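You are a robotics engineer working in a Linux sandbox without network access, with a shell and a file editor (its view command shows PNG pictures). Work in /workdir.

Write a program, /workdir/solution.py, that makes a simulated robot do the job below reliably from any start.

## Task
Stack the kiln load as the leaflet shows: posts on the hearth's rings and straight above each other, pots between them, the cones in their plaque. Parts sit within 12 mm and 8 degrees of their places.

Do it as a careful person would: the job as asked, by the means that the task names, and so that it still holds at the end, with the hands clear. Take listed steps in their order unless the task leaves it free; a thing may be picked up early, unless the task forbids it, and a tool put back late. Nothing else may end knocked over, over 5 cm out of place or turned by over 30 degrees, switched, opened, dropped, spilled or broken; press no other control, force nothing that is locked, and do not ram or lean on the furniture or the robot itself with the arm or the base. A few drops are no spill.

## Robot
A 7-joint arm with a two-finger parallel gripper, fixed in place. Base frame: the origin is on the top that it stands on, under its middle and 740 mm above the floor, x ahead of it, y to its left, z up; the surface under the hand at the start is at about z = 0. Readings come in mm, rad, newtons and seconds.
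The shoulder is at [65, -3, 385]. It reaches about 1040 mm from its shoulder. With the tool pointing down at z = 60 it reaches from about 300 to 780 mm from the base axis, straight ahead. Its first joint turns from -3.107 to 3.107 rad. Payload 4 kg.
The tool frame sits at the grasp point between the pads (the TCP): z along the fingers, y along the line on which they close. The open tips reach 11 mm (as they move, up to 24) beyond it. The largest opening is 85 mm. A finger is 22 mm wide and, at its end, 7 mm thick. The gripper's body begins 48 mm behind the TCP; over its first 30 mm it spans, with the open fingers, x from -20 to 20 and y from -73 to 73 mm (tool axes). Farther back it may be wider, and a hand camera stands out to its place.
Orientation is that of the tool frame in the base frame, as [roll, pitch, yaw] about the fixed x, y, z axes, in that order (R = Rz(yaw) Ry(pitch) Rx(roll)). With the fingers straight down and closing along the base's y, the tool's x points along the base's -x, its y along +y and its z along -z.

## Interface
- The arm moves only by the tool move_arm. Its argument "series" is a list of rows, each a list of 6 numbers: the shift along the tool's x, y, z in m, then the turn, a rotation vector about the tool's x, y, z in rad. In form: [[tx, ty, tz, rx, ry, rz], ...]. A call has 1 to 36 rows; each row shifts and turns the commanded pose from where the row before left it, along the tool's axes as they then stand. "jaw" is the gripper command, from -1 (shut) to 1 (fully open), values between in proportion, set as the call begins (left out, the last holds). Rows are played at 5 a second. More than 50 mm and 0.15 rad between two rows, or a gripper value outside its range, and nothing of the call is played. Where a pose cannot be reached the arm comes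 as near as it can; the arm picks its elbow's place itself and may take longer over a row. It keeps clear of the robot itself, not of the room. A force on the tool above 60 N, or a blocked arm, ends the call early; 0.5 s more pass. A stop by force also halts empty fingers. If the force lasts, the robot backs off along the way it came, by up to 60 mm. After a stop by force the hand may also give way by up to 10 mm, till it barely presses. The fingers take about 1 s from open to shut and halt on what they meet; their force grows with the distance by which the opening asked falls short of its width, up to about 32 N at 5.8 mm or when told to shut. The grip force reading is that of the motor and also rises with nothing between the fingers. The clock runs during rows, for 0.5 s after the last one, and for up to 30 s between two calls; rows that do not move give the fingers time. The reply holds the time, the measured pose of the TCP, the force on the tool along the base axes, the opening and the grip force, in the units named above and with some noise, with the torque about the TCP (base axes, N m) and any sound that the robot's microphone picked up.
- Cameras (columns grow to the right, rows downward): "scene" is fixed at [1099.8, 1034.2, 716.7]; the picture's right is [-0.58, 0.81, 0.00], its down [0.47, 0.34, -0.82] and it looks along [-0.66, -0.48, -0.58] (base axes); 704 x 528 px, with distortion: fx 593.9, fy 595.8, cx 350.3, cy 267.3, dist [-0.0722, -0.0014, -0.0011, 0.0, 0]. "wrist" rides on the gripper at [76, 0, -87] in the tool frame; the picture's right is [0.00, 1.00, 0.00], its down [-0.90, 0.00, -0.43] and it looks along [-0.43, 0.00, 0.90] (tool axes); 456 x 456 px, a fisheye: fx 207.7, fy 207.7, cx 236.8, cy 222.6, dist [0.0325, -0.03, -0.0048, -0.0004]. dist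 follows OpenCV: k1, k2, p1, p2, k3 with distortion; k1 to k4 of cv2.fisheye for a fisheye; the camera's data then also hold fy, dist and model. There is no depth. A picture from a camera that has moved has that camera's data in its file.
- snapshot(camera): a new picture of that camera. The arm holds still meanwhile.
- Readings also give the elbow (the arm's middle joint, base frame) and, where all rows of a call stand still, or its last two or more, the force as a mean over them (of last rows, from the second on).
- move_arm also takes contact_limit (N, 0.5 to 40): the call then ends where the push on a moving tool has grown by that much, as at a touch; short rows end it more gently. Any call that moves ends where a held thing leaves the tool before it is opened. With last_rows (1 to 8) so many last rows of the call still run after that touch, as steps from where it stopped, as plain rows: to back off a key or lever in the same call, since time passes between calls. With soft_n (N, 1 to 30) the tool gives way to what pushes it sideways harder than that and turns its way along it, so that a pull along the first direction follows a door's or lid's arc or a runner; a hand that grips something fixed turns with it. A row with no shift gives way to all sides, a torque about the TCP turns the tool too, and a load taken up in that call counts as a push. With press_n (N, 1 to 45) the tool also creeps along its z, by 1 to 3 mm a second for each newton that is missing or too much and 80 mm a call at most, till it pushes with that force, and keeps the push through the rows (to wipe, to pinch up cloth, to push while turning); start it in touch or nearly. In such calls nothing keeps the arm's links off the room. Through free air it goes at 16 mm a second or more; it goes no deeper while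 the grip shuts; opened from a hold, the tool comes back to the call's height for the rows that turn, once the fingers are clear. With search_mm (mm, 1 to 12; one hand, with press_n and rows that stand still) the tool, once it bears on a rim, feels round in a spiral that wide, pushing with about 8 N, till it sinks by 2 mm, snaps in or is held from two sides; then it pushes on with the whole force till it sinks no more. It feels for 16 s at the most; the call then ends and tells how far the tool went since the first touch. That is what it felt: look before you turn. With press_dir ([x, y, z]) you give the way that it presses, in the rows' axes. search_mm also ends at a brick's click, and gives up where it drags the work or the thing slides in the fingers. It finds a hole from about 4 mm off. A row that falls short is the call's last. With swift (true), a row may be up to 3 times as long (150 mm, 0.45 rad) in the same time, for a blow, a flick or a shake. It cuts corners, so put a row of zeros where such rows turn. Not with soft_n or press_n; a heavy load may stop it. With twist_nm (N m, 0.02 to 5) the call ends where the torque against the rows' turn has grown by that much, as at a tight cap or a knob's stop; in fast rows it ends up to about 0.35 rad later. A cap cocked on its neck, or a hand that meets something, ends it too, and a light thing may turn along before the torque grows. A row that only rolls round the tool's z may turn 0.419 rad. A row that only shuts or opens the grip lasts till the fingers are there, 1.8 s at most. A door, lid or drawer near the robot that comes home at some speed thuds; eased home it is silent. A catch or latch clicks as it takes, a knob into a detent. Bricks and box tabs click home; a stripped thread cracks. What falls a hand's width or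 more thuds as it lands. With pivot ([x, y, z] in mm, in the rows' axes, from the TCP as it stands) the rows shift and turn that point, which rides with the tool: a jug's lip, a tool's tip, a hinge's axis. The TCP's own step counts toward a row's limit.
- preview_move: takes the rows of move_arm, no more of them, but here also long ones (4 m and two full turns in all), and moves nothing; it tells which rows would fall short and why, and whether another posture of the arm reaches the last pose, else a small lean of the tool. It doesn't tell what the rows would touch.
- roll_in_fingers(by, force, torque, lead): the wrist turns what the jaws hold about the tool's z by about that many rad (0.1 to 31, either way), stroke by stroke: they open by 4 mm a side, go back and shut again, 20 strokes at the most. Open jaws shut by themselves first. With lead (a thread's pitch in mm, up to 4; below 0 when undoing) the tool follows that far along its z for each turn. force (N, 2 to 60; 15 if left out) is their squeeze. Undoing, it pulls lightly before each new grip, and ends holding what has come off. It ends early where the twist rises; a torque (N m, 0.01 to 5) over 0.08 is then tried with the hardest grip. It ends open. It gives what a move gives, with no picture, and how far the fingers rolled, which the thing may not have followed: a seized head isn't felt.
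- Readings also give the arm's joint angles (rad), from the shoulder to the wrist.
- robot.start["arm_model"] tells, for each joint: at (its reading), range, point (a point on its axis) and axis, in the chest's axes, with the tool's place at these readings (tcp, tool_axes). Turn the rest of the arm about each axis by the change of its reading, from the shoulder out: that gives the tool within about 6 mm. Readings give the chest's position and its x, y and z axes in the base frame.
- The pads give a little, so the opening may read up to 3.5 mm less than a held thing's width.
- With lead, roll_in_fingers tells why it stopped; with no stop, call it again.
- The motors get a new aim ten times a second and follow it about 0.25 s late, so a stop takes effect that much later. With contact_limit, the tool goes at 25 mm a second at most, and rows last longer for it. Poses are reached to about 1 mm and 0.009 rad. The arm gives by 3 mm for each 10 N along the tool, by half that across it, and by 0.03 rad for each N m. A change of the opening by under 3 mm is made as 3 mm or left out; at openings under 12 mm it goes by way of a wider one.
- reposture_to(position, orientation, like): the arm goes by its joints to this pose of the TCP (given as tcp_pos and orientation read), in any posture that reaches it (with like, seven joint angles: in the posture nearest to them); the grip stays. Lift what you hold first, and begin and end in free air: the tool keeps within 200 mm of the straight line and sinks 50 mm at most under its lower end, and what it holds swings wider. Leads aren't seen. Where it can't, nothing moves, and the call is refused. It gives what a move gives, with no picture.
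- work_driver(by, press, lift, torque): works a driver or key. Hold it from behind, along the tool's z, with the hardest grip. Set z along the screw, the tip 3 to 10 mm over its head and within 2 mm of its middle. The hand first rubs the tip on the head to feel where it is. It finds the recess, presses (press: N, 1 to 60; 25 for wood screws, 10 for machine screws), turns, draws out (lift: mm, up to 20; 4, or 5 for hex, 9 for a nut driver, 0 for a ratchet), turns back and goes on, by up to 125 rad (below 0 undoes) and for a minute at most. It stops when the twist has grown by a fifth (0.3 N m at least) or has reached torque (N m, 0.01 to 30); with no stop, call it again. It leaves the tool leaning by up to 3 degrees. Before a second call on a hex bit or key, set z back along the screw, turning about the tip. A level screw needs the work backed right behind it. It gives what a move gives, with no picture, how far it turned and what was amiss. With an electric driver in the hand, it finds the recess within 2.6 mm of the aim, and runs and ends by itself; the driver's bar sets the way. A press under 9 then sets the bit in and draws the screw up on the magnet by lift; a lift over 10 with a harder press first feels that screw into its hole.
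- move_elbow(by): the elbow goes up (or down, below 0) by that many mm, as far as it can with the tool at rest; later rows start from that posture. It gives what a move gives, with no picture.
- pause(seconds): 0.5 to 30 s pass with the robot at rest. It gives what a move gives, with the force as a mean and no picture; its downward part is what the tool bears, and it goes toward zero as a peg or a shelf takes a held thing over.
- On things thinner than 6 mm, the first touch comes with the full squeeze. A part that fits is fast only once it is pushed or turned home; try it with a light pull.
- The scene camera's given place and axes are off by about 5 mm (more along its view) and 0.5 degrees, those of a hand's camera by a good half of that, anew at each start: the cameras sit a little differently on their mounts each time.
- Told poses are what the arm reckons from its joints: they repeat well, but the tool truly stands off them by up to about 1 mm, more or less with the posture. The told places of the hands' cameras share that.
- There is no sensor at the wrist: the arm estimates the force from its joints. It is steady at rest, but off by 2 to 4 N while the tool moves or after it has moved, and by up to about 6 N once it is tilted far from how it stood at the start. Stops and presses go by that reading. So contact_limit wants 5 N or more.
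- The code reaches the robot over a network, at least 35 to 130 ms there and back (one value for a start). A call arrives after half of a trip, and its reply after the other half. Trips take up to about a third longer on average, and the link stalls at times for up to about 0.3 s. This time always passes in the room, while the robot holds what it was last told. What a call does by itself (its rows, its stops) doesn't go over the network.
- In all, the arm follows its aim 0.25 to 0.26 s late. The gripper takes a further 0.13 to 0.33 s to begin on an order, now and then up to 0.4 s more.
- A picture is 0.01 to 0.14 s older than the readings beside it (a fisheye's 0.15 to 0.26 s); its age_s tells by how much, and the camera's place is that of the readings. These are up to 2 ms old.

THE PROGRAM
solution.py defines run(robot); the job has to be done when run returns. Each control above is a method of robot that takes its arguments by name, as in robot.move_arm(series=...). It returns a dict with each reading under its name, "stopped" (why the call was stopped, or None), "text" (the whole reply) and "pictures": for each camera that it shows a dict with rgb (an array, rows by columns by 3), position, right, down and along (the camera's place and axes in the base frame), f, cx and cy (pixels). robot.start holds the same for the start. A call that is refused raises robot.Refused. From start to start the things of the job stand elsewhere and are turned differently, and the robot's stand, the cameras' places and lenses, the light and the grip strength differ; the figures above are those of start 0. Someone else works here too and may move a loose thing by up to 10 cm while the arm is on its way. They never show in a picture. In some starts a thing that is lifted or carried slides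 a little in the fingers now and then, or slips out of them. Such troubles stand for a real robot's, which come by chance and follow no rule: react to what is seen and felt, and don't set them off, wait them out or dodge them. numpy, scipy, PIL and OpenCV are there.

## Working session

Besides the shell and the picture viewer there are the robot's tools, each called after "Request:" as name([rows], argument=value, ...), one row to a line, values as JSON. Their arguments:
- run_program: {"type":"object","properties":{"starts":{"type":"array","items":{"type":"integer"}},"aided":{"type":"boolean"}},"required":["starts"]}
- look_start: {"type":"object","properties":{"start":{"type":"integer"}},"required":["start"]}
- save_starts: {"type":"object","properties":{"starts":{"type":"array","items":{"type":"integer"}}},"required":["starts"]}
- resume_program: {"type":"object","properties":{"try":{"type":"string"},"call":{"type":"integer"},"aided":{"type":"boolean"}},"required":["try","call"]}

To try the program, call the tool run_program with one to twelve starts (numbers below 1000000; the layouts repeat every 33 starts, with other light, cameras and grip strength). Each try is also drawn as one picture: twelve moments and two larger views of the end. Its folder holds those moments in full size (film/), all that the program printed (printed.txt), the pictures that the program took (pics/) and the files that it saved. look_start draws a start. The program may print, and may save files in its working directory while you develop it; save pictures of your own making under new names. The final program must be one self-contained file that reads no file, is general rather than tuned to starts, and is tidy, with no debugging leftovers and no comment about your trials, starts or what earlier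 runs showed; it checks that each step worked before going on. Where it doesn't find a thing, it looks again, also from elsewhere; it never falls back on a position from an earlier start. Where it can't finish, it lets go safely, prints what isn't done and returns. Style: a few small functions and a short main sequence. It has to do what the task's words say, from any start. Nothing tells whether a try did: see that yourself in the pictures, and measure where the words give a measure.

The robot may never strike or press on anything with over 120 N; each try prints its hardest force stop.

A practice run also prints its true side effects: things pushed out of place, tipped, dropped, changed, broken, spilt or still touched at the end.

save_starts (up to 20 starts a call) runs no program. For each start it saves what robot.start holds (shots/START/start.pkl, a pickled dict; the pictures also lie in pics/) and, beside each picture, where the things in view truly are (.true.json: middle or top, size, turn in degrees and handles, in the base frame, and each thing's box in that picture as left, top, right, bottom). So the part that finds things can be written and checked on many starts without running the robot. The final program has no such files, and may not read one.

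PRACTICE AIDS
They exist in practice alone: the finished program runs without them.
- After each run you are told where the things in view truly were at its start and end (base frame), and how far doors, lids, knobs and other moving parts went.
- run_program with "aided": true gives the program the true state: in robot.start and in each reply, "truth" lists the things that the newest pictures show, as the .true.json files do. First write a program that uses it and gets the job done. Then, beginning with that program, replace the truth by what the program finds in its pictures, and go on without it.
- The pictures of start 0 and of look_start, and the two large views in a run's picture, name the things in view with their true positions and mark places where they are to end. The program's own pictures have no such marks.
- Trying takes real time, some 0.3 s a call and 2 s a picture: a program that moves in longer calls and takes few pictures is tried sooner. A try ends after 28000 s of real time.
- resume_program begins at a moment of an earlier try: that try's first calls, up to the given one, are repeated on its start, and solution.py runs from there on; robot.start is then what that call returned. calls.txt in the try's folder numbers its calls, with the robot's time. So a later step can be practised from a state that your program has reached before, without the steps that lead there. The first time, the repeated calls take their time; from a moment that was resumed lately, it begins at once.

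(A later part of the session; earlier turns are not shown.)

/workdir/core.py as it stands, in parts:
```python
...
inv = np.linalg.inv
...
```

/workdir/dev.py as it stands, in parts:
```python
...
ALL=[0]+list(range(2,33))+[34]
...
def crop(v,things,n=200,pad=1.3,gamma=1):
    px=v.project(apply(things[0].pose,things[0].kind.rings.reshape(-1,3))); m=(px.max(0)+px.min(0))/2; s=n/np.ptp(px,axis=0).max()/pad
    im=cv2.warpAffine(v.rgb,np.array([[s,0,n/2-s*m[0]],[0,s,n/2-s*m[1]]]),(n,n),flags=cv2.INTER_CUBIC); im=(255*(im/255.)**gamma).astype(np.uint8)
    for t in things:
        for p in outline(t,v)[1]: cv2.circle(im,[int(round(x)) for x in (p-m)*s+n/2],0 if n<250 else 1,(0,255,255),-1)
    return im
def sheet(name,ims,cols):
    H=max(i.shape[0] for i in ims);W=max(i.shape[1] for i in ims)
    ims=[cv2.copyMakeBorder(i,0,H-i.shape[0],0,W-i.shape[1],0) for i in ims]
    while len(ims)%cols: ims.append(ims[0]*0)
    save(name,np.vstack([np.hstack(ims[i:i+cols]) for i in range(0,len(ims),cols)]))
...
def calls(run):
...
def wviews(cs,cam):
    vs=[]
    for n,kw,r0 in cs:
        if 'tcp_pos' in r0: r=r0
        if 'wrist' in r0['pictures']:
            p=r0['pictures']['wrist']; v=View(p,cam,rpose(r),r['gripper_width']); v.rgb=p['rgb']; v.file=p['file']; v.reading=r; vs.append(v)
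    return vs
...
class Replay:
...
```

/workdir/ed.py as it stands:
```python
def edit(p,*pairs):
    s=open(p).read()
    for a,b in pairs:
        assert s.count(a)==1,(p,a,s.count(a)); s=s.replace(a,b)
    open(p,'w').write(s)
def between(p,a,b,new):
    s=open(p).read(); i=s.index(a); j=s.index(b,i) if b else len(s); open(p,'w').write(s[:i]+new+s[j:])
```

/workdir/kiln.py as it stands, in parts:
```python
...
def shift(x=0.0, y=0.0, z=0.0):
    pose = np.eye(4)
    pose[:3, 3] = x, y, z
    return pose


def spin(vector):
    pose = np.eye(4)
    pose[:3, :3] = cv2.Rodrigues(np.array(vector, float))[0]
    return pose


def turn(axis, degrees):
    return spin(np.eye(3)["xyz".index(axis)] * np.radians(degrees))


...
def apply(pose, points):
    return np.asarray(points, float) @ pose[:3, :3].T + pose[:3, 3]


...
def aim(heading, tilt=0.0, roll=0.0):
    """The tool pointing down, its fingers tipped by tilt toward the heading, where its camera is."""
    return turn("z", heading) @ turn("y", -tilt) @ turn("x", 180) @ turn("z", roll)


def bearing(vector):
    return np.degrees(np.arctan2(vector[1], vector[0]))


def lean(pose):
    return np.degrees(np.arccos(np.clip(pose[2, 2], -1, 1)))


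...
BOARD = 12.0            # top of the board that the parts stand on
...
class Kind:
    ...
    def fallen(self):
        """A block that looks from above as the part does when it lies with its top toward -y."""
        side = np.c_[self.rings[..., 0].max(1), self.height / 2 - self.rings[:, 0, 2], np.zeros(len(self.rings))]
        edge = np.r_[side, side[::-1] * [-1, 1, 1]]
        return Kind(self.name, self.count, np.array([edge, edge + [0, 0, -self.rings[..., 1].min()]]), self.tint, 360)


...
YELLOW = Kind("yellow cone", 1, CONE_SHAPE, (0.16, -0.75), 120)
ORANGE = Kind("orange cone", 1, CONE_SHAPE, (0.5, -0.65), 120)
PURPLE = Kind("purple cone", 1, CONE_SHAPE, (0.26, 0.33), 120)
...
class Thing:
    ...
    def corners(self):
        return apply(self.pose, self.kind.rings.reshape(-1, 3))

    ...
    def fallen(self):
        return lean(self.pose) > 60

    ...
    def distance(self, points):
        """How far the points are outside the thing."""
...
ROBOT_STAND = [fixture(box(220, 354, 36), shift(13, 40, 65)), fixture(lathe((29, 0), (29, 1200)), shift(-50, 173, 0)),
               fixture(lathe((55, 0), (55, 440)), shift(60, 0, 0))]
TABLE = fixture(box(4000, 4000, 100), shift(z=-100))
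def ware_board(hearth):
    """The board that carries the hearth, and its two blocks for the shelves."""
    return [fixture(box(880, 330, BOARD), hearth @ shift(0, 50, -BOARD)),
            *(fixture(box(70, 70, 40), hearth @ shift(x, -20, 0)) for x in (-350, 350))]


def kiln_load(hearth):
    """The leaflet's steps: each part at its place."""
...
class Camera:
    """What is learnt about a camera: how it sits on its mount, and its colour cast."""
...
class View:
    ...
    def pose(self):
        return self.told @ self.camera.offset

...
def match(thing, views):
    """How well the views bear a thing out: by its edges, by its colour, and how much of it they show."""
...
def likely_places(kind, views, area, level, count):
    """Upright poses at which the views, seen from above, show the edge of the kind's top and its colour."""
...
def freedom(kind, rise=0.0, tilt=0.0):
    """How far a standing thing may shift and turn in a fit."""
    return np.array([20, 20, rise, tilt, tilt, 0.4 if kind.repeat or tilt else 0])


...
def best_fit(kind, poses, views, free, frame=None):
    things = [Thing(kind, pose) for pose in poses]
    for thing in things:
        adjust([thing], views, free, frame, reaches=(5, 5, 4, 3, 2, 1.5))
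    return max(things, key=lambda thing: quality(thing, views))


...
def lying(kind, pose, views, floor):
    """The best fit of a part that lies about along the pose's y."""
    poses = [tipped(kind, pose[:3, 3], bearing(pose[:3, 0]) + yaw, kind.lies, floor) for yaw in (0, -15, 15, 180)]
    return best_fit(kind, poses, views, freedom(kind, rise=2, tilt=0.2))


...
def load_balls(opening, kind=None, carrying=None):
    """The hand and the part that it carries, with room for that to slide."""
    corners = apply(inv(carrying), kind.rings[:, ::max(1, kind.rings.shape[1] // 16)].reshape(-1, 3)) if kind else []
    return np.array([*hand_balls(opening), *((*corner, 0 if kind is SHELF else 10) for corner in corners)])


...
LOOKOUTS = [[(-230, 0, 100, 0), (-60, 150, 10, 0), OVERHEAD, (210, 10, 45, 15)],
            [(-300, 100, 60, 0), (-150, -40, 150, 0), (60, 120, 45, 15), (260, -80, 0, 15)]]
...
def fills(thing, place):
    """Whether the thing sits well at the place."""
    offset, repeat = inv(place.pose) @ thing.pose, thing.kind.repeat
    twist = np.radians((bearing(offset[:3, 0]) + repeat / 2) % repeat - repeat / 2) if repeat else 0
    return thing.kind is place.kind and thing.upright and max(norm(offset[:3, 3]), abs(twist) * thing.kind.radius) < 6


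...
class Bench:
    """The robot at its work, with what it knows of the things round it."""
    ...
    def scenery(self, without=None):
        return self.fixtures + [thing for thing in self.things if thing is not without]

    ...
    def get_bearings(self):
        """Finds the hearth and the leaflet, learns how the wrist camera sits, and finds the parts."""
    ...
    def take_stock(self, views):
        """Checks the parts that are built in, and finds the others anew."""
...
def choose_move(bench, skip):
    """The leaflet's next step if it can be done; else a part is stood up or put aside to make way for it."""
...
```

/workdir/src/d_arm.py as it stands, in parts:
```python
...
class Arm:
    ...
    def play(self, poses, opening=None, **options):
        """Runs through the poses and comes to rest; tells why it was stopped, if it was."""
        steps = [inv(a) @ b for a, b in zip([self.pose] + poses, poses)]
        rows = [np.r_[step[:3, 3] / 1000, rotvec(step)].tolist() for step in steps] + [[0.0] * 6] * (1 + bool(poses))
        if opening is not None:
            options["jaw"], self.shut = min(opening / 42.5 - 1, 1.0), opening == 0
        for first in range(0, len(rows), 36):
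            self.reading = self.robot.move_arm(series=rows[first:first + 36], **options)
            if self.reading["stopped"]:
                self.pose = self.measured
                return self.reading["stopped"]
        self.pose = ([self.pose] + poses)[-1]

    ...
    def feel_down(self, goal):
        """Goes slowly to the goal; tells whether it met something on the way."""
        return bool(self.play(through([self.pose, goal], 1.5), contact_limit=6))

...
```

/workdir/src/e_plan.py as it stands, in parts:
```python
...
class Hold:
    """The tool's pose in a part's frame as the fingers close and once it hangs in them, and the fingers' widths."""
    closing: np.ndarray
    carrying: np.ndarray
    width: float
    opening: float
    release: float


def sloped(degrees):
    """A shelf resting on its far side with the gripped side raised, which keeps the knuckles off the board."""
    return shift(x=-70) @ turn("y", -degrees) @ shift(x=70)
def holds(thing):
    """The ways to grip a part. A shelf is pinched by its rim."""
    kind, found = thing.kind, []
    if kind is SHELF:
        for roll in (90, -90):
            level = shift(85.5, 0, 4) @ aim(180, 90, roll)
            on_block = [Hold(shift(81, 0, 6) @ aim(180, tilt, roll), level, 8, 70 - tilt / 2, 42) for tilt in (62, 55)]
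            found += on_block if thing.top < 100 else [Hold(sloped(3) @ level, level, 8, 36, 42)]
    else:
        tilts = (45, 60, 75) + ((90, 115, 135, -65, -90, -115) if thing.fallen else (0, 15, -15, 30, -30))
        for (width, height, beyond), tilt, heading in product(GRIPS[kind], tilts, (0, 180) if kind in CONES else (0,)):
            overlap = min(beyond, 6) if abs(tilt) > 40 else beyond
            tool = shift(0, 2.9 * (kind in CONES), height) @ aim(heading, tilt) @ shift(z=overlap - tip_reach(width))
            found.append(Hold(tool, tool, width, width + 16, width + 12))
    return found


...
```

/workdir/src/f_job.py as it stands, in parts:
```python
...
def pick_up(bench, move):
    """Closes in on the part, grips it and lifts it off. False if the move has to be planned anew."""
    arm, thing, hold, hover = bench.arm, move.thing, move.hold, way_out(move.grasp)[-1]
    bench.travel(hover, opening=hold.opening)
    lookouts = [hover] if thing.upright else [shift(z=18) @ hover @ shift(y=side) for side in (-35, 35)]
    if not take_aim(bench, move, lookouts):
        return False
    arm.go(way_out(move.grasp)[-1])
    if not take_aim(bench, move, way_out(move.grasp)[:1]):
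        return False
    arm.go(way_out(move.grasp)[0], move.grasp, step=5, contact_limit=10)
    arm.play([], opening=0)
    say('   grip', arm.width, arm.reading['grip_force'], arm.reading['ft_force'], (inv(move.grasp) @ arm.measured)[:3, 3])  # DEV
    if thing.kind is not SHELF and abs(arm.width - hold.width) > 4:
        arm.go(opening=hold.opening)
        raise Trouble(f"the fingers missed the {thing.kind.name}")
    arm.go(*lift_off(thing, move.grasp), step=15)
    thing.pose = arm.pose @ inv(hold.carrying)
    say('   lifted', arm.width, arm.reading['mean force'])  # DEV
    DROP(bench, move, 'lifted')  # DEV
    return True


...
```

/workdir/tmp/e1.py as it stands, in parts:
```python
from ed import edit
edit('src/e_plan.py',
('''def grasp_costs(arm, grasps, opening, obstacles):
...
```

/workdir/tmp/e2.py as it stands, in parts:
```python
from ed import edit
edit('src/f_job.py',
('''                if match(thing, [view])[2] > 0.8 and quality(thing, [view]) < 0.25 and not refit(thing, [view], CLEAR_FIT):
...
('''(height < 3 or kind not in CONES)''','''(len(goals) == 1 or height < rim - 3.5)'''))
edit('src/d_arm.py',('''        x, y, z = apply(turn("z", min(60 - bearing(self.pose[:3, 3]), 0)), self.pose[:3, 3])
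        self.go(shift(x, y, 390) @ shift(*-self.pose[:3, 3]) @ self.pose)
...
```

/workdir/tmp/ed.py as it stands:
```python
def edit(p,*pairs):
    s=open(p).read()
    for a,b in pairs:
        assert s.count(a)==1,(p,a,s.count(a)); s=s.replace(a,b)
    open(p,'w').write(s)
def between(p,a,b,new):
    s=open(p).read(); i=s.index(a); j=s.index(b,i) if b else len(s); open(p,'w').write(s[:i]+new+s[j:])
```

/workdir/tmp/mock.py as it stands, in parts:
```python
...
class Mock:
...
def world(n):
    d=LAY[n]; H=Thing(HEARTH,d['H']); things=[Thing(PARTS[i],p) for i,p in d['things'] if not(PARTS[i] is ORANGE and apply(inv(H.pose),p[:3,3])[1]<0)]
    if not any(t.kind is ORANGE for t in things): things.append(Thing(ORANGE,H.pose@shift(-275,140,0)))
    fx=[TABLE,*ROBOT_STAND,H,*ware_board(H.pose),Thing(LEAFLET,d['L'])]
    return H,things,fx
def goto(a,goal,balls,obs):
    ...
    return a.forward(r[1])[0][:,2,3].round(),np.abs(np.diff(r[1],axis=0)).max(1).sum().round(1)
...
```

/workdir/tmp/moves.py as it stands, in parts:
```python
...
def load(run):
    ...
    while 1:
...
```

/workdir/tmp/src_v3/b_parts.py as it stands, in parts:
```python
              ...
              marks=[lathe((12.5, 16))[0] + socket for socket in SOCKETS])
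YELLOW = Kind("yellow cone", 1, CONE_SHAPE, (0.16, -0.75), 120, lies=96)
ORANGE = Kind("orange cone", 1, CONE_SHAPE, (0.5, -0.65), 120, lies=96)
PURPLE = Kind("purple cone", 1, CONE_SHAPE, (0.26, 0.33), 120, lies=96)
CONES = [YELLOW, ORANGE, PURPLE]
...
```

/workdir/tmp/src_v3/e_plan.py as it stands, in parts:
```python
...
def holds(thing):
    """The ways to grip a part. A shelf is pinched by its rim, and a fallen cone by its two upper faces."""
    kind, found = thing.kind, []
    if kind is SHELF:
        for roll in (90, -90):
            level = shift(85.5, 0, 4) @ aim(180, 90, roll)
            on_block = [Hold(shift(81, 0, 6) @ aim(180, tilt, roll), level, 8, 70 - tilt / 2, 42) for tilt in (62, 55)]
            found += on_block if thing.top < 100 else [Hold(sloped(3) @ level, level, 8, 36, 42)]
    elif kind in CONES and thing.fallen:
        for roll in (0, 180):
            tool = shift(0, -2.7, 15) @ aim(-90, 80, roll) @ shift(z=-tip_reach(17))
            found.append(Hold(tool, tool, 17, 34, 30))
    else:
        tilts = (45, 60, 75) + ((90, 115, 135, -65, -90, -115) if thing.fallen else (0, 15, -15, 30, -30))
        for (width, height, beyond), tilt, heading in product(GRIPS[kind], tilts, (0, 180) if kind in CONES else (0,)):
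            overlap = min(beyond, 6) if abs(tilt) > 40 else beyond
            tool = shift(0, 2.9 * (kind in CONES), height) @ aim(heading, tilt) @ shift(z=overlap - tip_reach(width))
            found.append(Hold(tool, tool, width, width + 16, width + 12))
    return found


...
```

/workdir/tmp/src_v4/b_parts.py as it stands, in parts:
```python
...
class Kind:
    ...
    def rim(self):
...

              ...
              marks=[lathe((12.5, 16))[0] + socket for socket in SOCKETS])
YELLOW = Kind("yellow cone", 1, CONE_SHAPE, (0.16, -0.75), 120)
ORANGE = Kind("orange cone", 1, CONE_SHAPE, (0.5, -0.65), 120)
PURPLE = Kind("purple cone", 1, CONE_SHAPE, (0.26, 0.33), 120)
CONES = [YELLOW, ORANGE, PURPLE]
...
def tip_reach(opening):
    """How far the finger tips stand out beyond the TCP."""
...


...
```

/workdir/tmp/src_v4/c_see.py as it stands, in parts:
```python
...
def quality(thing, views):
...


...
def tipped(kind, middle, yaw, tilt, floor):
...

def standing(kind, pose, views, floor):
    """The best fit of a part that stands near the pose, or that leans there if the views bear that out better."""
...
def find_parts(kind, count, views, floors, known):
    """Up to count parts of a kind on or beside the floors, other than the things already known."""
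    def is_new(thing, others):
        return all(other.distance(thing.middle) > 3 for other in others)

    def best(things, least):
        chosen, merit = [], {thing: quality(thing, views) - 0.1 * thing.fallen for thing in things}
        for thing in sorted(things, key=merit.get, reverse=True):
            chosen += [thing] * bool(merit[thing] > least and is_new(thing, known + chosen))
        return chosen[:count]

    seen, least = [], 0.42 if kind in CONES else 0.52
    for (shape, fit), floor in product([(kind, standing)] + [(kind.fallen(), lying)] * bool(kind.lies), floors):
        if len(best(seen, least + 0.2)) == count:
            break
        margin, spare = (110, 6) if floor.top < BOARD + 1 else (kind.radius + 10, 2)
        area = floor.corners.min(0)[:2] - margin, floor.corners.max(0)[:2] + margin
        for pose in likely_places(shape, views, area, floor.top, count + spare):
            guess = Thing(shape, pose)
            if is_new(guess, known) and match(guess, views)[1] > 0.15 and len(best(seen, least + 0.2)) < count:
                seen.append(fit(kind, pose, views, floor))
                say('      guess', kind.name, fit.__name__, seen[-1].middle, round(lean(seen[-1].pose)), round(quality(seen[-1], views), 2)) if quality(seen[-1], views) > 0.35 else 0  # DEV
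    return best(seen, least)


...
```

```bash
cd /workdir; grep -E "^VARIANT|closed|lifted|later" runs/018_start8/log.txt | cut -c1-100 | paste - - - - | sed 's/  */ /g'; grep -n "VARIANT" -B22 -A14 runs/018_start8/solution.py | tail -48 | cut -c1-200
```

```text
 lifted 17.3 [0.95, 0.19, 0.47]	VARIANT 96 10 0 0 touch False [ 0. 0.4 -2.4] [-1.2, 0.0, 5.8]	 closed 17.6 36.8 [-0.1, -0.4, 7.4] [1.2 0.2 1.8]	 lifted 0.0 27.3 None
 later 0.0	VARIANT 96 10 16 0 touch False [-0.1 -0. -2.3] [-1.9, 0.5, 5.1]	 closed 18.1 18.1 [-1.2, 1.3, 7.6] [1.4 0.4 1.7]	 lifted 18.1 18.0 None
 later 18.1	VARIANT 105 10 0 0 touch True [ 0. 0.5 -0.4] [0.0, 0.6, 1.0]	 closed 16.5 37.1 [0.4, 0.5, 2.9] [0.3 0.6 1.9]	 lifted 0.0 28.6 stopped in row 5: the held thing left the tool; the commanded pose is now the mea
VARIANT 96 19 0 0 touch True [-0.6 -0.1 -1.5] [-0.5, 0.4, 1.8]	 closed 13.2 37.2 [-1.3, 0.5, 9.4] [1.4 1.1 5.4]	 lifted 0.0 23.4 stopped in row 6: the held thing left the tool; the commanded pose is now the mea	VARIANT 88 12 0 0 touch True [-0.1 -0.2 -0.5] [0.1, 0.3, 3.3]
 closed 14.0 36.7 [-1.3, -0.1, 7.5] [1.5 0.9 3.8]	 lifted 0.0 30.0 stopped in row 4: the held thing left the tool; the commanded pose is now the mea	VARIANT 96 10 0 10 touch True [-0.5 0.1 2.2] [-1.0, 0.9, 2.7]	 closed 12.4 36.5 [-1.1, 1.2, 5.6] [0.8 0.7 2.7]
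 lifted 0.0 27.5 None	 later 0.0	VARIANT 96 10 0 25 touch True [-0. -0. 8.4] [-0.2, 1.2, 0.5]	 closed 6.8 37.0 [-0.4, -0.4, 3.3] [ 0.7 -0.4 2.9]
 lifted 0.0 27.1 stopped in row 4: the held thing left the tool; the commanded pose is now the mea	VARIANT 80 15 14 0 touch True [-0.2 0.3 1.4] [0.8, 1.7, 2.9]	 closed 14.9 2.3 [1.4, 1.9, 4.1] [0.9 0.1 1.7]	 lifted 14.9 1.5 None
 later 14.9			
1175-    try:
1176-        bench.get_bearings()
1177-        cone = next(t for t in bench.things if t.kind is PURPLE)
1178-        spot = Thing(PURPLE, bench.hearth.pose @ shift(0, 0, 36))
1179-        move = plan_move(arm, [cone], spot, bench.scenery()); pick_up(bench, move)
1180-        bench.travel(shift(z=30) @ move.release, carried=cone); arm.go(shift(z=12) @ move.release)
1181-        arm.go(arm.pose @ turn('y', 35), step=20); arm.go(opening=45); arm.go(shift(z=80) @ arm.pose)
1182-        bench.things.remove(cone); where = spot.pose[:3, 3]
1183-        for rel, z, jaw, roll in [(96, 10, 0, 0), (96, 10, 16, 0), (105, 10, 0, 0), (96, 19, 0, 0), (88, 12, 0, 0), (96, 10, 0, 10), (96, 10, 0, 25), (80, 15, 14, 0)]:
1184-            views = []
1185-            for side in (-35, 35):
1186-                goal = shift(where[0], where[1] + side, 170) @ aim(0)
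1187-                if side < 0: bench.travel(goal, opening=85)
1188-                arm.go(goal, opening=85); views.append(bench.look())
1189-            area = where[:2] - 90, where[:2] + 90
1190-            found = [lying(PURPLE, p, views, bench.hearth) for p in likely_places(PURPLE.fallen(), views, area, 48, 3)]
1191-            cone = max(found, key=lambda t: quality(t, views)); where = cone.middle
1192-            say('cone', cone.middle, round(lean(cone.pose)), quality(cone, views))
1193-            pose = tipped(PURPLE, cone.middle, bearing(cone.pose[:3, 2]) + 90, 96, bench.hearth)
1194-            gs = [pose @ shift(0, -5.85, z) @ turn('z', roll) @ aim(-90, rel, r) @ shift(z=-tip_reach(20)) for r in (0, 180)]
1195-            g = max(gs, key=lambda g: arm.slack(arm.postures(g[None]))[0])
1196-            bench.travel(shift(z=50) @ g, opening=40); arm.go(shift(z=12) @ g, opening=40)
1197:            t = arm.feel_down(shift(z=-5) @ g); say('VARIANT', rel, z, jaw, roll, 'touch', t, (arm.measured - g)[:3, 3], arm.reading['ft_force'])
1198-            before = arm.measured
1199-            arm.go(opening=jaw); arm.play([]); say('   closed', arm.width, arm.reading['grip_force'], arm.reading['ft_force'], (arm.measured - before)[:3, 3])
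1200-            bench.look()
1201-            st = arm.play(through([arm.pose, shift(z=40) @ arm.pose], 10)); say('   lifted', arm.width, arm.reading['grip_force'], st); bench.look()
1202-            if not st:
1203-                arm.play([arm.pose] * 15); say('   later', arm.width)
1204-                arm.feel_down(shift(z=-39) @ arm.pose)
1205-            arm.go(opening=45); arm.go(shift(z=70) @ arm.pose)
1206-    except Exception:
1207-        say(traceback.format_exc())
```

```bash
cd /workdir; cp -r src tmp/src_v5; cat > tmp/e3.py <<'E'
from ed import edit
edit('src/b_parts.py',
('(0.16, -0.75), 120)','(0.16, -0.75), 120, lies=96)'),('(0.5, -0.65), 120)','(0.5, -0.65), 120, lies=96)'),('(0.26, 0.33), 120)','(0.26, 0.33), 120, lies=96)'))
edit('src/c_see.py',('quality(thing, views) - 0.1 * thing.fallen for','quality(thing, views) - doubt * thing.fallen for'),
('''    seen, least = [], 0.42 if kind in CONES else 0.52
''','''    seen, (least, doubt) = [], (0.42, 0.25) if kind in CONES else (0.52, 0.1)
'''))
edit('src/d_arm.py',('min(opening / 42.5 - 1, 1.0), opening == 0','min(opening / 42.5 - 1, 1.0), opening < 20'))
edit('src/e_plan.py',('''    release: float


def sloped''','''    release: float
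    squeeze: float = 0.0


def sloped'''),
('''A shelf is pinched by its rim."""''','''A shelf is pinched by its rim; a fallen cone gently, or it squirts out."""'''),
('''    else:
        tilts =''','''    elif kind in CONES and thing.fallen:
        for roll in (0, 180):
            tool = shift(0, -3.5, 12) @ aim(-90, 88, roll) @ shift(z=-tip_reach(18))
            found.append(Hold(tool, tool, 18, 36, 30, squeeze=15.5))
    else:
        tilts ='''))
edit('src/f_job.py',('''    arm.play([], opening=0)
''','''    if hold.squeeze:
        arm.feel_down(shift(z=-5) @ move.grasp)
    arm.play([], opening=hold.squeeze)
'''))
E
python tmp/e3.py; ./build.sh; cat tmp/margins.py; cat tmp/stock.py
```

```text
"""Initial stock: weakest true find and best phantom for each kind."""
import sys
from dev import *
import kiln
for run in sys.argv[1:]:
    run=os.path.basename(run); r=Replay(run); b=Bench(r); V=wviews(r.cs[:40],b.camera)[:5]
    b.survey=lambda l: V[1:5] if l is LOOKOUTS[0] else print('SECOND') or []
    b.arm.get_ready=lambda:0
    b.get_bearings(); out=[]; known=list(b.fixtures)
    for k in PARTS:
        mine=[t for t in b.things if t.kind is k]; G=[]
        kiln.say=lambda *a: G.append((a[5]-.1*(a[4]>60),a[3],a[4])) if 'guess' in a[0] else 0
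        known+=mine; find_parts(k,1,V,b.floors(k),known); kiln.say=lambda *a:0
        G=[g for g in G if all(o.distance(g[1])>3 for o in known)]; g=max(G,key=lambda g:g[0],default=(0,np.zeros(3),0))
        out.append(f"{k.name[:4]} {min([quality(t,V) for t in mine] or [0]):.2f}/{g[0]:.2f}"+(f"@{g[1].round().astype(int).tolist()}L{g[2]}" if g[0]>(.42 if k in CONES else .52) else ''))
    print(run[4:],len(b.things),' '.join(out),flush=True)
import sys
from dev import *
import kiln
for run in sys.argv[1:]:
    r=Replay(run); b=Bench(r); t0=time.time()
    if len(sys.argv)==2: kiln.say=lambda *a: print(*a)
    b.survey=lambda l,r=r,b=b: wviews(r.cs,b.camera)[1:5] if l is LOOKOUTS[0] else print('SECOND') or []
    b.get_bearings(); s=int(run.split('start')[1]); s=s if s==34 else (s%33 if s%33!=1 else 34)
    errs=[]
    for k,c,tilt in true_things(s):
        t=min((t for t in b.things if t.kind is k),key=lambda t:norm(t.middle-c),default=None)
        if t is None or norm(t.middle-c)>3.5 or tilt>3 or not t.upright: errs.append((k.name,c,tilt,t and t.middle.round(),t and round(lean(t.pose))))
    print(run,len(b.things),f'{time.time()-t0:.0f}s',b.hearth.pose[:2,3],errs)
```

```bash
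cd /workdir; cat > tmp/conefind.py <<'E'
import sys
from dev import *
import kiln
for run in sys.argv[1:]:
    run=os.path.basename(run); r=Replay(run); b=Bench(r); V=wviews(r.cs[:40],b.camera)[:5]
    if len(V)<5: continue
    b.survey=lambda l: V[1:5] if l is LOOKOUTS[0] else print('SECOND') or []
    b.arm.get_ready=lambda:0
    b.get_bearings(); out=[]
    for k in CONES:
        t=next(t for t in b.things if t.kind is k); known=[o for o in b.scenery() if o is not t]
        L=[lying(k,p,V,b.board) for p in likely_places(k.fallen(),V,(b.board.corners.min(0)[:2]-110,b.board.corners.max(0)[:2]+110),BOARD,7)]
        L=[x for x in L if all(o.distance(x.middle)>3 for o in known)]; g=max(L,key=lambda x:quality(x,V),default=None)
        out.append(f"{k.name[:4]} {'LYING' if t.fallen else ''}{quality(t,V):.2f}/{quality(g,V) if g else 0:.2f}")
    print(run[4:],*out,flush=True)
E
export OMP_NUM_THREADS=1; (timeout 550 python tmp/conefind.py runs/022* > tmp/c1.txt 2>&1 & timeout 550 python tmp/conefind.py runs/023* runs/021_start12[5789] > tmp/c2.txt 2>&1; wait); cat tmp/c1.txt tmp/c2.txt
```

```text
start1005 yell 0.56/0.35 oran 0.68/0.51 purp 0.67/0.32
start1008 yell 0.57/0.44 oran 0.63/0.46 purp 0.63/0.30
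start1012 yell 0.66/0.39 oran 0.56/0.51 purp 0.63/0.38
start1019 yell 0.68/0.41 oran 0.63/0.51 purp 0.66/0.35
start102 yell 0.69/0.47 oran 0.61/0.62 purp 0.68/0.38
start112 yell 0.60/0.33 oran 0.65/0.50 purp 0.63/0.33
start0 yell 0.61/0.31 oran 0.69/0.48 purp 0.75/0.41
SECOND
Traceback (most recent call last):
  File "/workdir/tmp/conefind.py", line 11, in <module>
    t=next(t for t in b.things if t.kind is k); known=[o for o in b.scenery() if o is not t]
StopIteration
```

```bash
cd /workdir; cat > tmp/t5.py <<'E'
import sys,warnings; warnings.filterwarnings('ignore')
from dev import *
import kiln
r=Replay('023_start3'); b=Bench(r); W=wviews(r.cs,b.camera); V=W[:5]
b.survey=lambda l: V[1:5]; b.arm.get_ready=lambda:0
b.get_bearings()
b.things=[Thing(p.kind,p.pose) for p in b.load[:17]]
kiln.say=lambda *a: print(*a)
b.take_stock(W[-8:-4]); print([(t.kind.name,t.middle,lean(t.pose)) for t in b.things[17:]])
b.arm.reading=[c[2] for c in r.cs if 'tcp_pos' in c[2]][-1]; b.arm.pose=b.arm.measured
t0=time.time(); m=choose_move(b,0); print(time.time()-t0,m.thing.kind.name,m.grasp[:3,3],180-lean(m.grasp),m.release[:3,3],180-lean(m.release))
t=m.thing; sheet('a',[crop(v,[t],200,2) for v in W[-8:] if match(t,[v])[2]>.5],6)
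E
OMP_NUM_THREADS=1 python tmp/t5.py 2>&1 | grep -v refit | tail -40
```

```text
      guess yellow cone lying [666.45 386.14  57.75] 95 0.49
      guess yellow cone lying [368.16 466.3  176.53] 108 0.39
      guess yellow cone lying [375.21 415.81 180.71] 90 0.36
      guess yellow cone lying [346.04 467.14 179.3 ] 100 0.39
      guess orange cone standing [ 75.75 539.74  42.  ] 0 0.65
   found orange cone [ 75.75 539.74  42.  ] 0 0.65
      guess purple cone standing [ 20.52 539.45  42.  ] 0 0.67
   found purple cone [ 20.52 539.45  42.  ] 0 0.67
[('orange cone', array([ 75.75, 539.74,  42.  ]), np.float64(0.0)), ('purple cone', array([ 20.52, 539.45,  42.  ]), np.float64(0.0))]
STEP yellow cone [386.73 442.04 174.  ] 0 0 0
   options 0 []
Traceback (most recent call last):
  File "/workdir/tmp/t5.py", line 11, in <module>
    t0=time.time(); m=choose_move(b,0); print(time.time()-t0,m.thing.kind.name,m.grasp[:3,3],180-lean(m.grasp),m.release[:3,3],180-lean(m.release))
                      ~~~~~~~~~~~^^^^^
  File "/workdir/kiln.py", line 1014, in choose_move
    raise Trouble(f"no {place.kind.name} was found that can be brought to its place")
kiln.Trouble: no yellow cone was found that can be brought to its place
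```

```bash
cd /workdir; cat > tmp/t5.py <<'E'
import sys,warnings,re; warnings.filterwarnings('ignore')
from dev import *
import kiln
run='023_start3'; cs=calls(run); cam=Camera()
l=next(l for l in open(f'runs/{run}/log.txt') if l.startswith('hearth')); A=[np.array(x.split(),float) for x in re.findall(r'\[([^\]]*)\]',l)]
cam.offset=shift(*A[1])@spin(A[2]/1000); cam.cast=A[3]; W=wviews(cs,cam); board=ware_board(shift(*A[0]))[0]
print([v.reading['tcp_pos'] for v in W[-8:]])
for V in (W[-8:-4],W[-4:],W[-8:]):
    t=max((lying(YELLOW,shift(-53,510,12)@turn('z',y),V,board) for y in range(0,180,45)),key=lambda t:quality(t,V))
    t0=time.time(); P=likely_places(YELLOW.fallen(),V,(board.corners.min(0)[:2]-110,board.corners.max(0)[:2]+110),BOARD,7)
    print(t.middle,lean(t.pose),np.array(match(t,V)),[p[:2,3].round().tolist() for p in P],time.time()-t0)
sheet('a',[crop(v,[t],160,2) for v in W[-8:]],8)
cs=calls('023_start1009'); print([(v.file,v.reading['tcp_pos']) for v in wviews(cs[:40],Camera())[:6]])
E
OMP_NUM_THREADS=1 python tmp/t5.py
```

```text
[[120.6, 399.6, 272.2], [290.3, 549.7, 272.1], [350.8, 379.5, 271.9], [560.5, 409.3, 272.1], [50.5, 499.4, 271.6], [200.3, 359.4, 272.0], [410.4, 519.7, 271.9], [610.2, 319.7, 272.4]]
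[-51.99 511.16  17.57] 92.51020619360925 [0.73 0.97 3.  ] [[-49.0, 511.0], [-31.0, 521.0], [-67.0, 501.0], [-51.0, 531.0], [35.0, 607.0], [-69.0, 521.0], [-171.0, 649.0]] 3.5831167697906494
[-52.95 511.4   16.59] 91.09013101373328 [0.86 0.97 2.  ] [[-51.0, 511.0], [-33.0, 521.0], [-69.0, 501.0], [145.0, 203.0], [-1.0, 409.0], [841.0, 313.0], [141.0, 229.0]] 3.622499465942383
[-52.59 511.24  17.22] 91.37884877461643 [0.78 0.97 5.  ] [[-51.0, 511.0], [-33.0, 521.0], [-69.0, 501.0], [-53.0, 531.0], [145.0, 203.0], [847.0, 223.0], [45.0, 607.0]] 6.815370559692383
[('000_wrist.png', [-41.9, 457.8, 330.3]), ('008_wrist.png', [222.8, 408.1, 272.4]), ('013_wrist.png', [393.8, 556.9, 272.0]), ('018_wrist.png', [453.2, 386.5, 271.6]), ('023_wrist.png', [663.3, 414.8, 271.8]), ('028_wrist.png', [150.2, 500.7, 272.3])]
```

View /workdir/tmp/a.png

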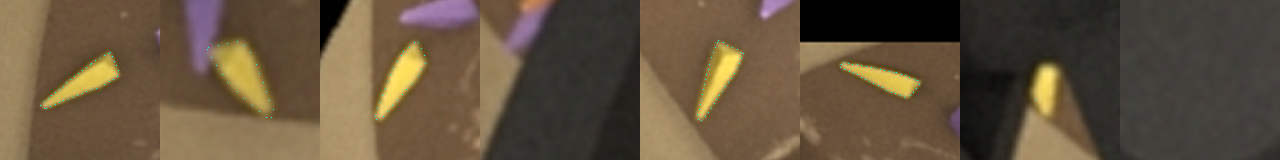

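```bash
cd /workdir; python - <<'E'
from ed import edit
edit('src/c_see.py',('other.distance(thing.middle) > 3 for','other.distance(thing.middle) > 2 for'))
E
./build.sh; grep -E "cone|picture" runs/023_start1009/log.txt | head -22 | cut -c1-100; for f in runs/02[23]*/log.txt runs/019*/log.txt; do awk -v f=$f '/^STEP/{exit} /picture/{n++} END{if(n>4)print f,n}' $f; done; cat > tmp/t6.py <<'E'
import sys,warnings,re; warnings.filterwarnings('ignore')
from dev import *
run='023_start1009'; cs=calls(run); cam=Camera()
l=next(l for l in open(f'runs/{run}/log.txt') if l.startswith('hearth')); A=[np.array(x.split(),float) for x in re.findall(r'\[([^\]]*)\]',l)]
cam.offset=shift(*A[1])@spin(A[2]/1000); cam.cast=A[3]; W=wviews(cs[:60],cam); board=ware_board(shift(*A[0]))[0]; ims=[]
for k,p in ((YELLOW,(79,550)),(PURPLE,(120,540))):
    t=standing(k,shift(*p,12),W[:5],board); print(k.name,t.middle,quality(t,W[:5]),[np.round(match(t,[v]),2).tolist() for v in W[:5]])
    print([q[:2,3].round().tolist() for q in likely_places(k,W[:5],(board.corners.min(0)[:2]-110,board.corners.max(0)[:2]+110),BOARD,7)])
    ims+=[crop(v,[t],150,2) for v in W[:5]]
sheet('a',ims,10)
E
OMP_NUM_THREADS=1 python tmp/t6.py
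```

```text
   picture 6 t 15.2
   picture 10 t 22.1
   picture 14 t 29.6
   picture 18 t 34.1
      guess yellow cone standing [ 76.78 550.29  42.  ] 0 0.56
   found yellow cone [ 76.78 550.29  42.  ] 0 0.56
      guess purple cone standing [121.25 539.72  42.  ] 0 0.7
   found purple cone [121.25 539.72  42.  ] 0 0.7
      guess yellow cone standing [ 87.67 552.83  42.  ] 0 0.36
      guess yellow cone standing [ 74.07 549.92  42.  ] 0 0.55
   found yellow cone [ 74.07 549.92  42.  ] 0 0.55
      guess purple cone standing [120.5  539.53  42.  ] 0 0.71
   found purple cone [120.5  539.53  42.  ] 0 0.71
   picture 22 t 69.6
   picture 26 t 78.1
   picture 30 t 85.8
   picture 34 t 90.0
      guess yellow cone standing [ 79.72 550.29  42.  ] 0 0.65
   found yellow cone [ 79.72 550.29  42.  ] 0 0.65
      guess orange cone standing [185.71 548.    42.  ] 0 0.63
   found orange cone [185.71 548.    42.  ] 0 0.63
      guess purple cone standing [120.51 539.75  42.  ] 0 0.71
runs/023_start1009/log.txt 8
yellow cone [ 78.21 550.4   42.  ] 0.6315996684398554 [[0.63, 0.8, 1.0], [0.78, 0.54, 1.0], [0.55, 0.87, 1.0], [0.55, 0.42, 0.71], [0.0, 0.0, 0.0]]
[[74.0, 550.0], [94.0, 556.0], [680.0, 588.0], [746.0, 558.0], [610.0, 464.0], [608.0, 404.0], [588.0, 338.0]]
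purple cone [119.94 539.73  42.  ] 0.7114610466970552 [[0.72, 0.55, 1.0], [0.7, 0.99, 1.0], [0.69, 0.74, 1.0], [0.75, 0.86, 1.0], [0.0, 0.0, 0.0]]
[[124.0, 540.0], [744.0, 558.0], [678.0, 588.0], [104.0, 542.0], [612.0, 466.0], [832.0, 620.0], [144.0, 542.0]]
```

View /workdir/tmp/a.png

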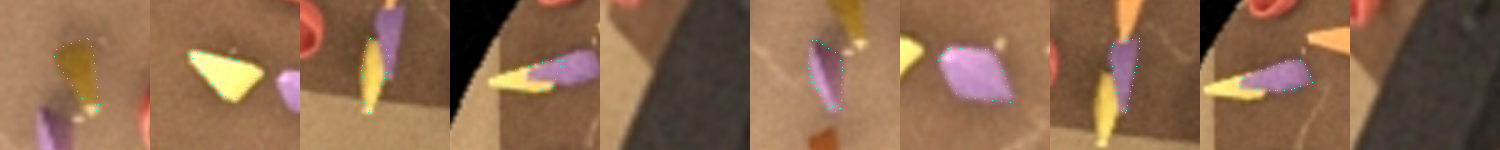

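```bash
cd /workdir; cat > tmp/ranks.py <<'E'
import sys,warnings,re; warnings.filterwarnings('ignore')
from dev import *
import collections
def first(run,n=24):
    f=open(f'runs/{run}/calls.pkl','rb'); out=[]; files=sorted(glob.glob(f'runs/{run}/pics/*.png'),key=lambda p:int(os.path.basename(p).split('_')[0]))
    for _ in range(n):
        try: out.append(pickle.load(f))
        except EOFError: break
    for name,kw,r in out:
        for c,p in r['pictures'].items():
            k=next(x for x in files if x.endswith(c+'.png')); files.remove(k); p['rgb']=cv2.imread(k)[:,:,::-1].copy(); p['file']=k
    return out
def data(run):
    L=open(f'runs/{run}/log.txt').read().split('\n'); l=next((l for l in L if l.startswith('hearth')),None)
    if not l: return
    A=[np.array(x.split(),float) for x in re.findall(r'\[([^\]]*)\]',l)]; cam=Camera(); cam.offset=shift(*A[1])@spin(A[2]/1000); cam.cast=A[3]
    W=wviews(first(run),cam)[:5]; board=ware_board(shift(*A[0])@turn('z',float(l.split(']')[1].split()[0])))[0]
    L=L[:next(i for i,l in enumerate(L) if l.startswith('STEP'))]; T={}
    for k in CONES:
        m=[l for l in L if l.startswith('   found '+k.name)]
        if m: T[k]=np.array(re.findall(r'\[([^\]]*)\]',m[-1])[0].split(),float)
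    return W,board,T
if __name__=='__main__':
  R=collections.defaultdict(list)
  for d in sorted(sum((glob.glob(f'runs/{p}*/') for p in sys.argv[1:]),[])):
    run=d[5:-1]; D=data(run)
    if not D or len(D[0])<5: continue
    W,board,T=D
    for k,p in T.items():
        P=likely_places(k,W,(board.corners.min(0)[:2]-110,board.corners.max(0)[:2]+110),BOARD,16)
        R[k.name].append((next((i for i,q in enumerate(P) if norm(q[:2,3]-p[:2])<9),99),run[9:]))
  for k,v in R.items(): print(k,[x[0] for x in v],sorted(v)[-3:])
E
export OMP_NUM_THREADS=1; (timeout 550 python tmp/ranks.py 019 021 > tmp/c1.txt 2>&1 & timeout 550 python tmp/ranks.py 022 023 > tmp/c2.txt 2>&1; wait); cat tmp/c1.txt tmp/c2.txt
```

```text
yellow cone [0, 0, 0, 0, 0, 0, 0, 0, 0, 0, 0, 0, 0, 0, 0, 0, 0] [(0, '128'), (0, '129'), (0, '133')]
orange cone [0, 0, 0, 0, 0, 0, 0, 0, 0, 0, 0, 0, 0, 0, 0, 0, 0] [(0, '128'), (0, '129'), (0, '133')]
purple cone [0, 0, 0, 0, 0, 0, 0, 0, 0, 0, 0, 0, 0, 0, 0, 0, 0] [(0, '128'), (0, '129'), (0, '133')]
yellow cone [0, 0, 0, 0, 0, 0, 99, 0, 0, 0, 0, 0, 0, 0, 0, 0, 0, 0, 0, 0, 0] [(0, '7'), (0, '9'), (99, '114')]
orange cone [0, 0, 0, 0, 0, 0, 0, 0, 0, 0, 0, 0, 0, 0, 0, 0, 0, 0, 0, 0, 0] [(0, '5'), (0, '7'), (0, '9')]
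purple cone [0, 0, 0, 0, 0, 0, 0, 0, 0, 0, 0, 0, 0, 0, 0, 0, 0, 0, 0, 0, 0] [(0, '5'), (0, '7'), (0, '9')]
```

```bash
cd /workdir; cat > tmp/t7.py <<'E'
import sys; sys.path.insert(0,'tmp')
from ranks import *
ims=[]
for run,k in (('023_start1009',ORANGE),('022_start114',YELLOW)):
    W,board,T=data(run); P=likely_places(k,W,(board.corners.min(0)[:2]-110,board.corners.max(0)[:2]+110),BOARD,4)
    print(run,T[k],[(q[:2,3].round().tolist(),round(bearing(q[:3,0]))) for q in P],np.array(match(Thing(k,P[0]),W)))
    for yaw in range(0,120,30):
        t=best_fit(k,[P[0]@turn('z',yaw)],W,freedom(k)); print('  ',t.middle,round(bearing(t.pose[:3,0])%120),np.array(match(t,W)))
    t=standing(k,P[0],W,board); ims+=[crop(v,[t],150,2) for v in W]
sheet('a',ims,10)
E
OMP_NUM_THREADS=1 python tmp/t7.py; grep -E "yellow" runs/022_start114/log.txt | head -8 | cut -c1-120
```

```text
023_start1009 [185.71 548.    42.  ] [([180.0, 545.0], 103), ([588.0, 337.0], 34), ([530.0, 205.0], 0), ([608.0, 403.0], 103)] [0.37 0.77 4.  ]
   [181.6  546.35  42.  ] 94 [0.46 0.78 4.  ]
   [183.78 545.66  42.  ] 10 [0.34 0.79 4.  ]
   [185.05 547.9   42.  ] 60 [0.68 0.77 4.  ]
   [184.72 547.9   42.  ] 62 [0.69 0.77 4.  ]
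022_start114 [356.73 265.05  42.  ] [([355.0, 275.0], 0), ([365.0, 257.0], 103), ([373.0, -179.0], 0), ([367.0, -219.0], 0)] [0.45 0.9  3.44]
   [355.63 269.55  42.  ] 5 [0.51 0.92 3.5 ]
   [355.22 269.88  42.  ] 12 [0.49 0.92 3.54]
   [356.04 265.1   42.  ] 77 [0.62 0.91 3.57]
   [356.35 265.61  42.  ] 83 [0.59 0.91 3.52]
      guess yellow cone standing [357.42 264.4   42.  ] 0 0.57
      guess yellow cone standing [359.9  253.55  42.  ] 0 0.4
   found yellow cone [357.42 264.4   42.  ] 0 0.57
      guess yellow cone standing [356.73 265.05  42.  ] 0 0.56
      guess yellow cone standing [359.44 252.4   42.  ] 0 0.39
   found yellow cone [356.73 265.05  42.  ] 0 0.56
      guess yellow cone standing [355.12 265.47  42.  ] 0 0.59
   found yellow cone [355.12 265.47  42.  ] 0 0.59
```

View /workdir/tmp/a.png

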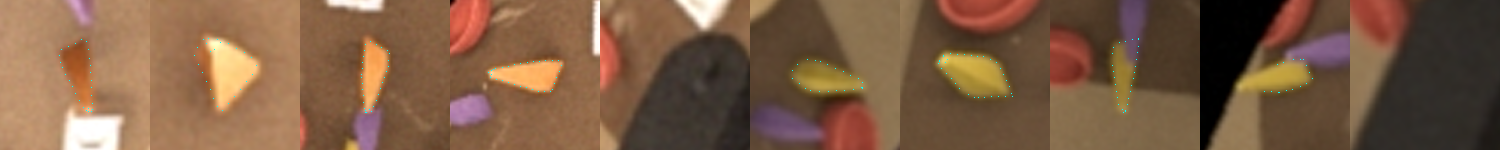

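```bash
cd /workdir; sed -n 1,48p runs/023_start1009/log.txt | grep -E "found|hearth" | cut -c1-130 | head -24; cat > tmp/t8.py <<'E'
import sys; sys.path.insert(0,'tmp')
from ranks import *
import kiln
run='023_start1009'; r=Replay(run); b=Bench(r); V=wviews(r.cs[:40],b.camera)[:5]
b.survey=lambda l: V[1:5]; b.arm.get_ready=lambda:0
old=kiln.likely_places
def lp(k,*a):
    P=old(k,*a)
    if k is ORANGE: print(a[2],[q[:2,3].round().tolist() for q in P],b.camera.offset[:3,3],b.camera.cast)
    return P
kiln.likely_places=lp
b.account_for_all=lambda v: 0
b.get_bearings(); print(len(b.things))
E
OMP_NUM_THREADS=1 python tmp/t8.py
```

```text
   found shelf [799.55 380.21  56.  ] 0 0.88
   found shelf [101.24 380.39  56.  ] 0 0.83
   found cup [660.78 513.64  35.  ] 0 0.95
   found cup [663.22 407.07  35.  ] 0 0.9
   found cup [663.12 326.04  35.  ] 0 0.88
   found dish [235.99 448.25  26.  ] 0 0.92
   found dish [237.47 326.81  26.  ] 0 0.88
   found dish [110.19 611.62  26.  ] 0 0.85
   found vase [737.26 565.91  43.  ] 0 0.9
   found vase [666.17 597.69  43.  ] 0 0.89
   found yellow cone [ 76.78 550.29  42.  ] 0 0.56
   found purple cone [121.25 539.72  42.  ] 0 0.7
   found plaque [285.93 564.67  20.  ] 0 0.77
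   found tall post [597.69 474.66  42.  ] 0 0.84
   found tall post [597.89 400.34  42.  ] 0 0.84
   found tall post [597.96 325.89  42.  ] 0 0.71
12.0 [[432.0, 193.0], [528.0, 205.0], [588.0, 337.0], [608.0, 403.0], [454.0, 223.0], [608.0, 327.0], [410.0, 231.0]] [ 5.59 -2.09  2.13] [ 0.02 -0.06]
48.0 [[437.0, 289.0], [339.0, 441.0], [575.0, 415.0]] [ 5.59 -2.09  2.13] [ 0.02 -0.06]
60.0 [[168.0, 375.0], [160.0, 471.0], [204.0, 489.0]] [ 5.59 -2.09  2.13] [ 0.02 -0.06]
60.0 [[758.0, 465.0], [882.0, 317.0], [902.0, 287.0]] [ 5.59 -2.09  2.13] [ 0.02 -0.06]
19
```

```bash
cd /workdir; sed -i 's/    if k is ORANGE: print(.*/    if k is ORANGE and a[2]<13: print([q[:2,3].round().tolist() for q in old(k,*a[:3],24)])/' tmp/t8.py; OMP_NUM_THREADS=1 python tmp/t8.py; grep -m1 "^hearth" runs/023_start1009/log.txt
```

```text
[[432.0, 193.0], [528.0, 205.0], [588.0, 337.0], [608.0, 403.0], [454.0, 223.0], [608.0, 327.0], [410.0, 231.0], [150.0, 631.0], [584.0, 407.0], [72.0, 627.0], [678.0, 365.0], [178.0, 541.0], [46.0, 203.0], [548.0, 201.0], [638.0, 621.0], [744.0, 557.0], [680.0, 589.0], [608.0, 479.0], [116.0, 561.0], [432.0, 225.0], [630.0, 195.0], [202.0, 323.0], [276.0, 325.0], [922.0, 347.0]]
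19
hearth [450.08 400.55  12.  ] -0.014034532456928898 camera [ 5.73 -0.74  1.05] [ 0.08 -0.72 -1.  ] [ 0.02 -0.06]
```

```bash
cd /workdir; python - <<'E'
from ed import edit
edit('src/c_see.py',('(110, 6) if floor.top','(110, 12) if floor.top'))
E
./build.sh; cat > tmp/lyingcone.py <<'E'
import sys; sys.path.insert(0,'tmp')
from mock import *
rng=np.random.default_rng(int(sys.argv[1])); kiln.say=lambda *a:0
for trial in range(int(sys.argv[2])):
    n=int(rng.choice(ALL)); H,things,fx=world(n); b=Bench(Mock(n)); b.hearth=H; b.board,*b.blocks=ware_board(H.pose); b.fixtures=[TABLE,*ROBOT_STAND,H,b.board,*b.blocks,fx[-1]]; b.load=kiln_load(H.pose)
    k=int(rng.integers(3)); cones=[next(t for t in things if t.kind is c) for c in CONES]
    b.things=[Thing(p.kind,p.pose) for p in b.load[:17+k]]+cones[k+1:]
    while 1:
        m=cones[k].middle+[*rng.uniform(-35,35,2),0]; t=tipped(CONES[k],m,rng.uniform(0,360),96,b.board); t=Thing(CONES[k],t)
        if all(o.distance(t.corners).min()>1 for o in b.things+b.blocks): break
    b.things.append(t); goto(b.arm,H.pose@shift(210,10,260)@aim(45,15),load_balls(85),b.scenery()); t0=time.time(); out=[]
    for step in range(4):
        try: m=choose_move(b,0)
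        except Trouble: out.append('FAIL'); break
        out.append(f"{m.thing.kind.name[:3]}->{apply(inv(H.pose),m.goal[:3,3]).round().astype(int).tolist()} L{lean(m.goal):.0f} t{180-lean(m.grasp):.0f}/{180-lean(m.release):.0f}"); m.thing.pose=m.goal
        if fills(t,b.load[17+k]): break
    print(n,k,f'{time.time()-t0:.0f}s',*out,flush=True)
E
export OMP_NUM_THREADS=1; (timeout 500 python tmp/lyingcone.py 1 12 > tmp/c1.txt 2>&1 & timeout 500 python tmp/lyingcone.py 2 12 > tmp/c2.txt 2>&1; wait); cat tmp/c1.txt tmp/c2.txt
```

```text
16 1 1s ora->[-145, 116, 8] L96 t8/8 ora->[-229, 158, 8] L96 t8/8 ora->[-186, 76, 8] L96 t8/8 ora->[-229, 158, 8] L96 t8/8
9 0 1s yel->[-397, 120, 8] L96 t8/8 yel->[-397, 200, 8] L96 t8/8 yel->[-397, 120, 8] L96 t8/8 yel->[-397, 200, 8] L96 t8/8
22 1 1s pur->[-400, 90, 0] L0 t0/0 ora->[-397, 200, 8] L96 t8/8 ora->[-313, 199, 8] L96 t8/8 ora->[-229, 158, 8] L96 t8/8
27 0 1s yel->[-230, 78, 8] L96 t8/8 yel->[-186, -4, 8] L96 t8/8 yel->[-230, 78, 8] L96 t8/8 yel->[-186, -4, 8] L96 t8/8
34 0 1s yel->[-227, 77, 8] L96 t8/8 yel->[-183, -5, 8] L96 t8/8 yel->[-227, 77, 8] L96 t8/8 yel->[-183, -5, 8] L96 t8/8
0 2 1s pur->[-270, 118, 8] L96 t8/8 pur->[-355, 119, 8] L96 t8/8 pur->[-270, 118, 8] L96 t8/8 pur->[-355, 119, 8] L96 t8/8
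25 2 1s pur->[-228, 117, 8] L96 t8/8 pur->[-312, 119, 8] L96 t8/8 pur->[-397, 120, 8] L96 t8/8 pur->[-312, 119, 8] L96 t8/8
24 0 1s yel->[-397, 120, 8] L96 t8/8 yel->[-397, 200, 8] L96 t8/8 yel->[-397, 120, 8] L96 t8/8 yel->[-397, 200, 8] L96 t8/8
26 2 1s pur->[-397, 80, 8] L96 t8/8 pur->[-312, 119, 8] L96 t8/8 pur->[-397, 120, 8] L96 t8/8 pur->[-312, 119, 8] L96 t8/8
13 0 1s yel->[-400, 120, 8] L96 t8/8 yel->[-400, 200, 8] L96 t8/8 yel->[-400, 120, 8] L96 t8/8 yel->[-400, 200, 8] L96 t8/8
27 0 2s pur->[-240, 50, 0] L0 t15/15 yel->[-228, -3, 8] L96 t8/8 yel->[-142, -46, 8] L96 t8/8 yel->[-228, -3, 8] L96 t8/8
34 2 1s pur->[-355, 119, 8] L96 t8/8 pur->[-270, 118, 8] L96 t8/8 pur->[-355, 119, 8] L96 t8/8 pur->[-270, 118, 8] L96 t8/8
28 0 1s yel->[-355, 119, 8] L96 t8/8 yel->[-227, 77, 8] L96 t8/8 yel->[-183, -5, 8] L96 t8/8 yel->[-227, 77, 8] L96 t8/8
12 1 2s ora->[-146, 156, 8] L96 t8/8 ora->[-229, 158, 8] L96 t8/8 ora->[-186, 76, 8] L96 t8/8 ora->[-229, 158, 8] L96 t8/8
19 0 2s pur->[-240, 50, 0] L0 t0/0 yel->[-312, 119, 8] L96 t8/8 yel->[-397, 120, 8] L96 t8/8 yel->[-312, 119, 8] L96 t8/8
8 1 1s ora->[-146, 156, 8] L96 t8/8 ora->[-229, 158, 8] L96 t8/8 ora->[-186, 76, 8] L96 t8/8 ora->[-229, 158, 8] L96 t8/8
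2 0 1s yel->[-355, 119, 8] L96 t8/8 yel->[-227, 77, 8] L96 t8/8 yel->[-183, -5, 8] L96 t8/8 yel->[-227, 77, 8] L96 t8/8
29 2 1s pur->[-353, 119, 8] L96 t8/8 pur->[-268, 117, 8] L96 t8/8 pur->[-353, 119, 8] L96 t8/8 pur->[-268, 117, 8] L96 t8/8
19 2 1s pur->[-271, 199, 8] L96 t8/8 pur->[-355, 199, 8] L96 t8/8 pur->[-271, 158, 8] L96 t8/8 pur->[-355, 159, 8] L96 t8/8
15 2 1s pur->[-353, 119, 8] L96 t8/8 pur->[-268, 117, 8] L96 t8/8 pur->[-353, 119, 8] L96 t8/8 pur->[-268, 117, 8] L96 t8/8
15 1 1s ora->[-184, 115, 8] L96 t8/8 ora->[-228, 197, 8] L96 t8/8 ora->[-184, 115, 8] L96 t8/8 ora->[-228, 197, 8] L96 t8/8
8 1 2s ora->[-227, 77, 8] L96 t8/8 ora->[-183, -5, 8] L96 t8/8 ora->[-227, 77, 8] L96 t8/8 ora->[-183, -5, 8] L96 t8/8
15 1 1s ora->[-142, 114, 8] L96 t8/8 ora->[-227, 157, 8] L96 t8/8 ora->[-183, 74, 8] L96 t8/8 ora->[-227, 157, 8] L96 t8/8
2 0 1s yel->[-397, 200, 8] L96 t8/8 yel->[-397, 120, 8] L96 t8/8 yel->[-397, 200, 8] L96 t8/8 yel->[-397, 120, 8] L96 t8/8
```

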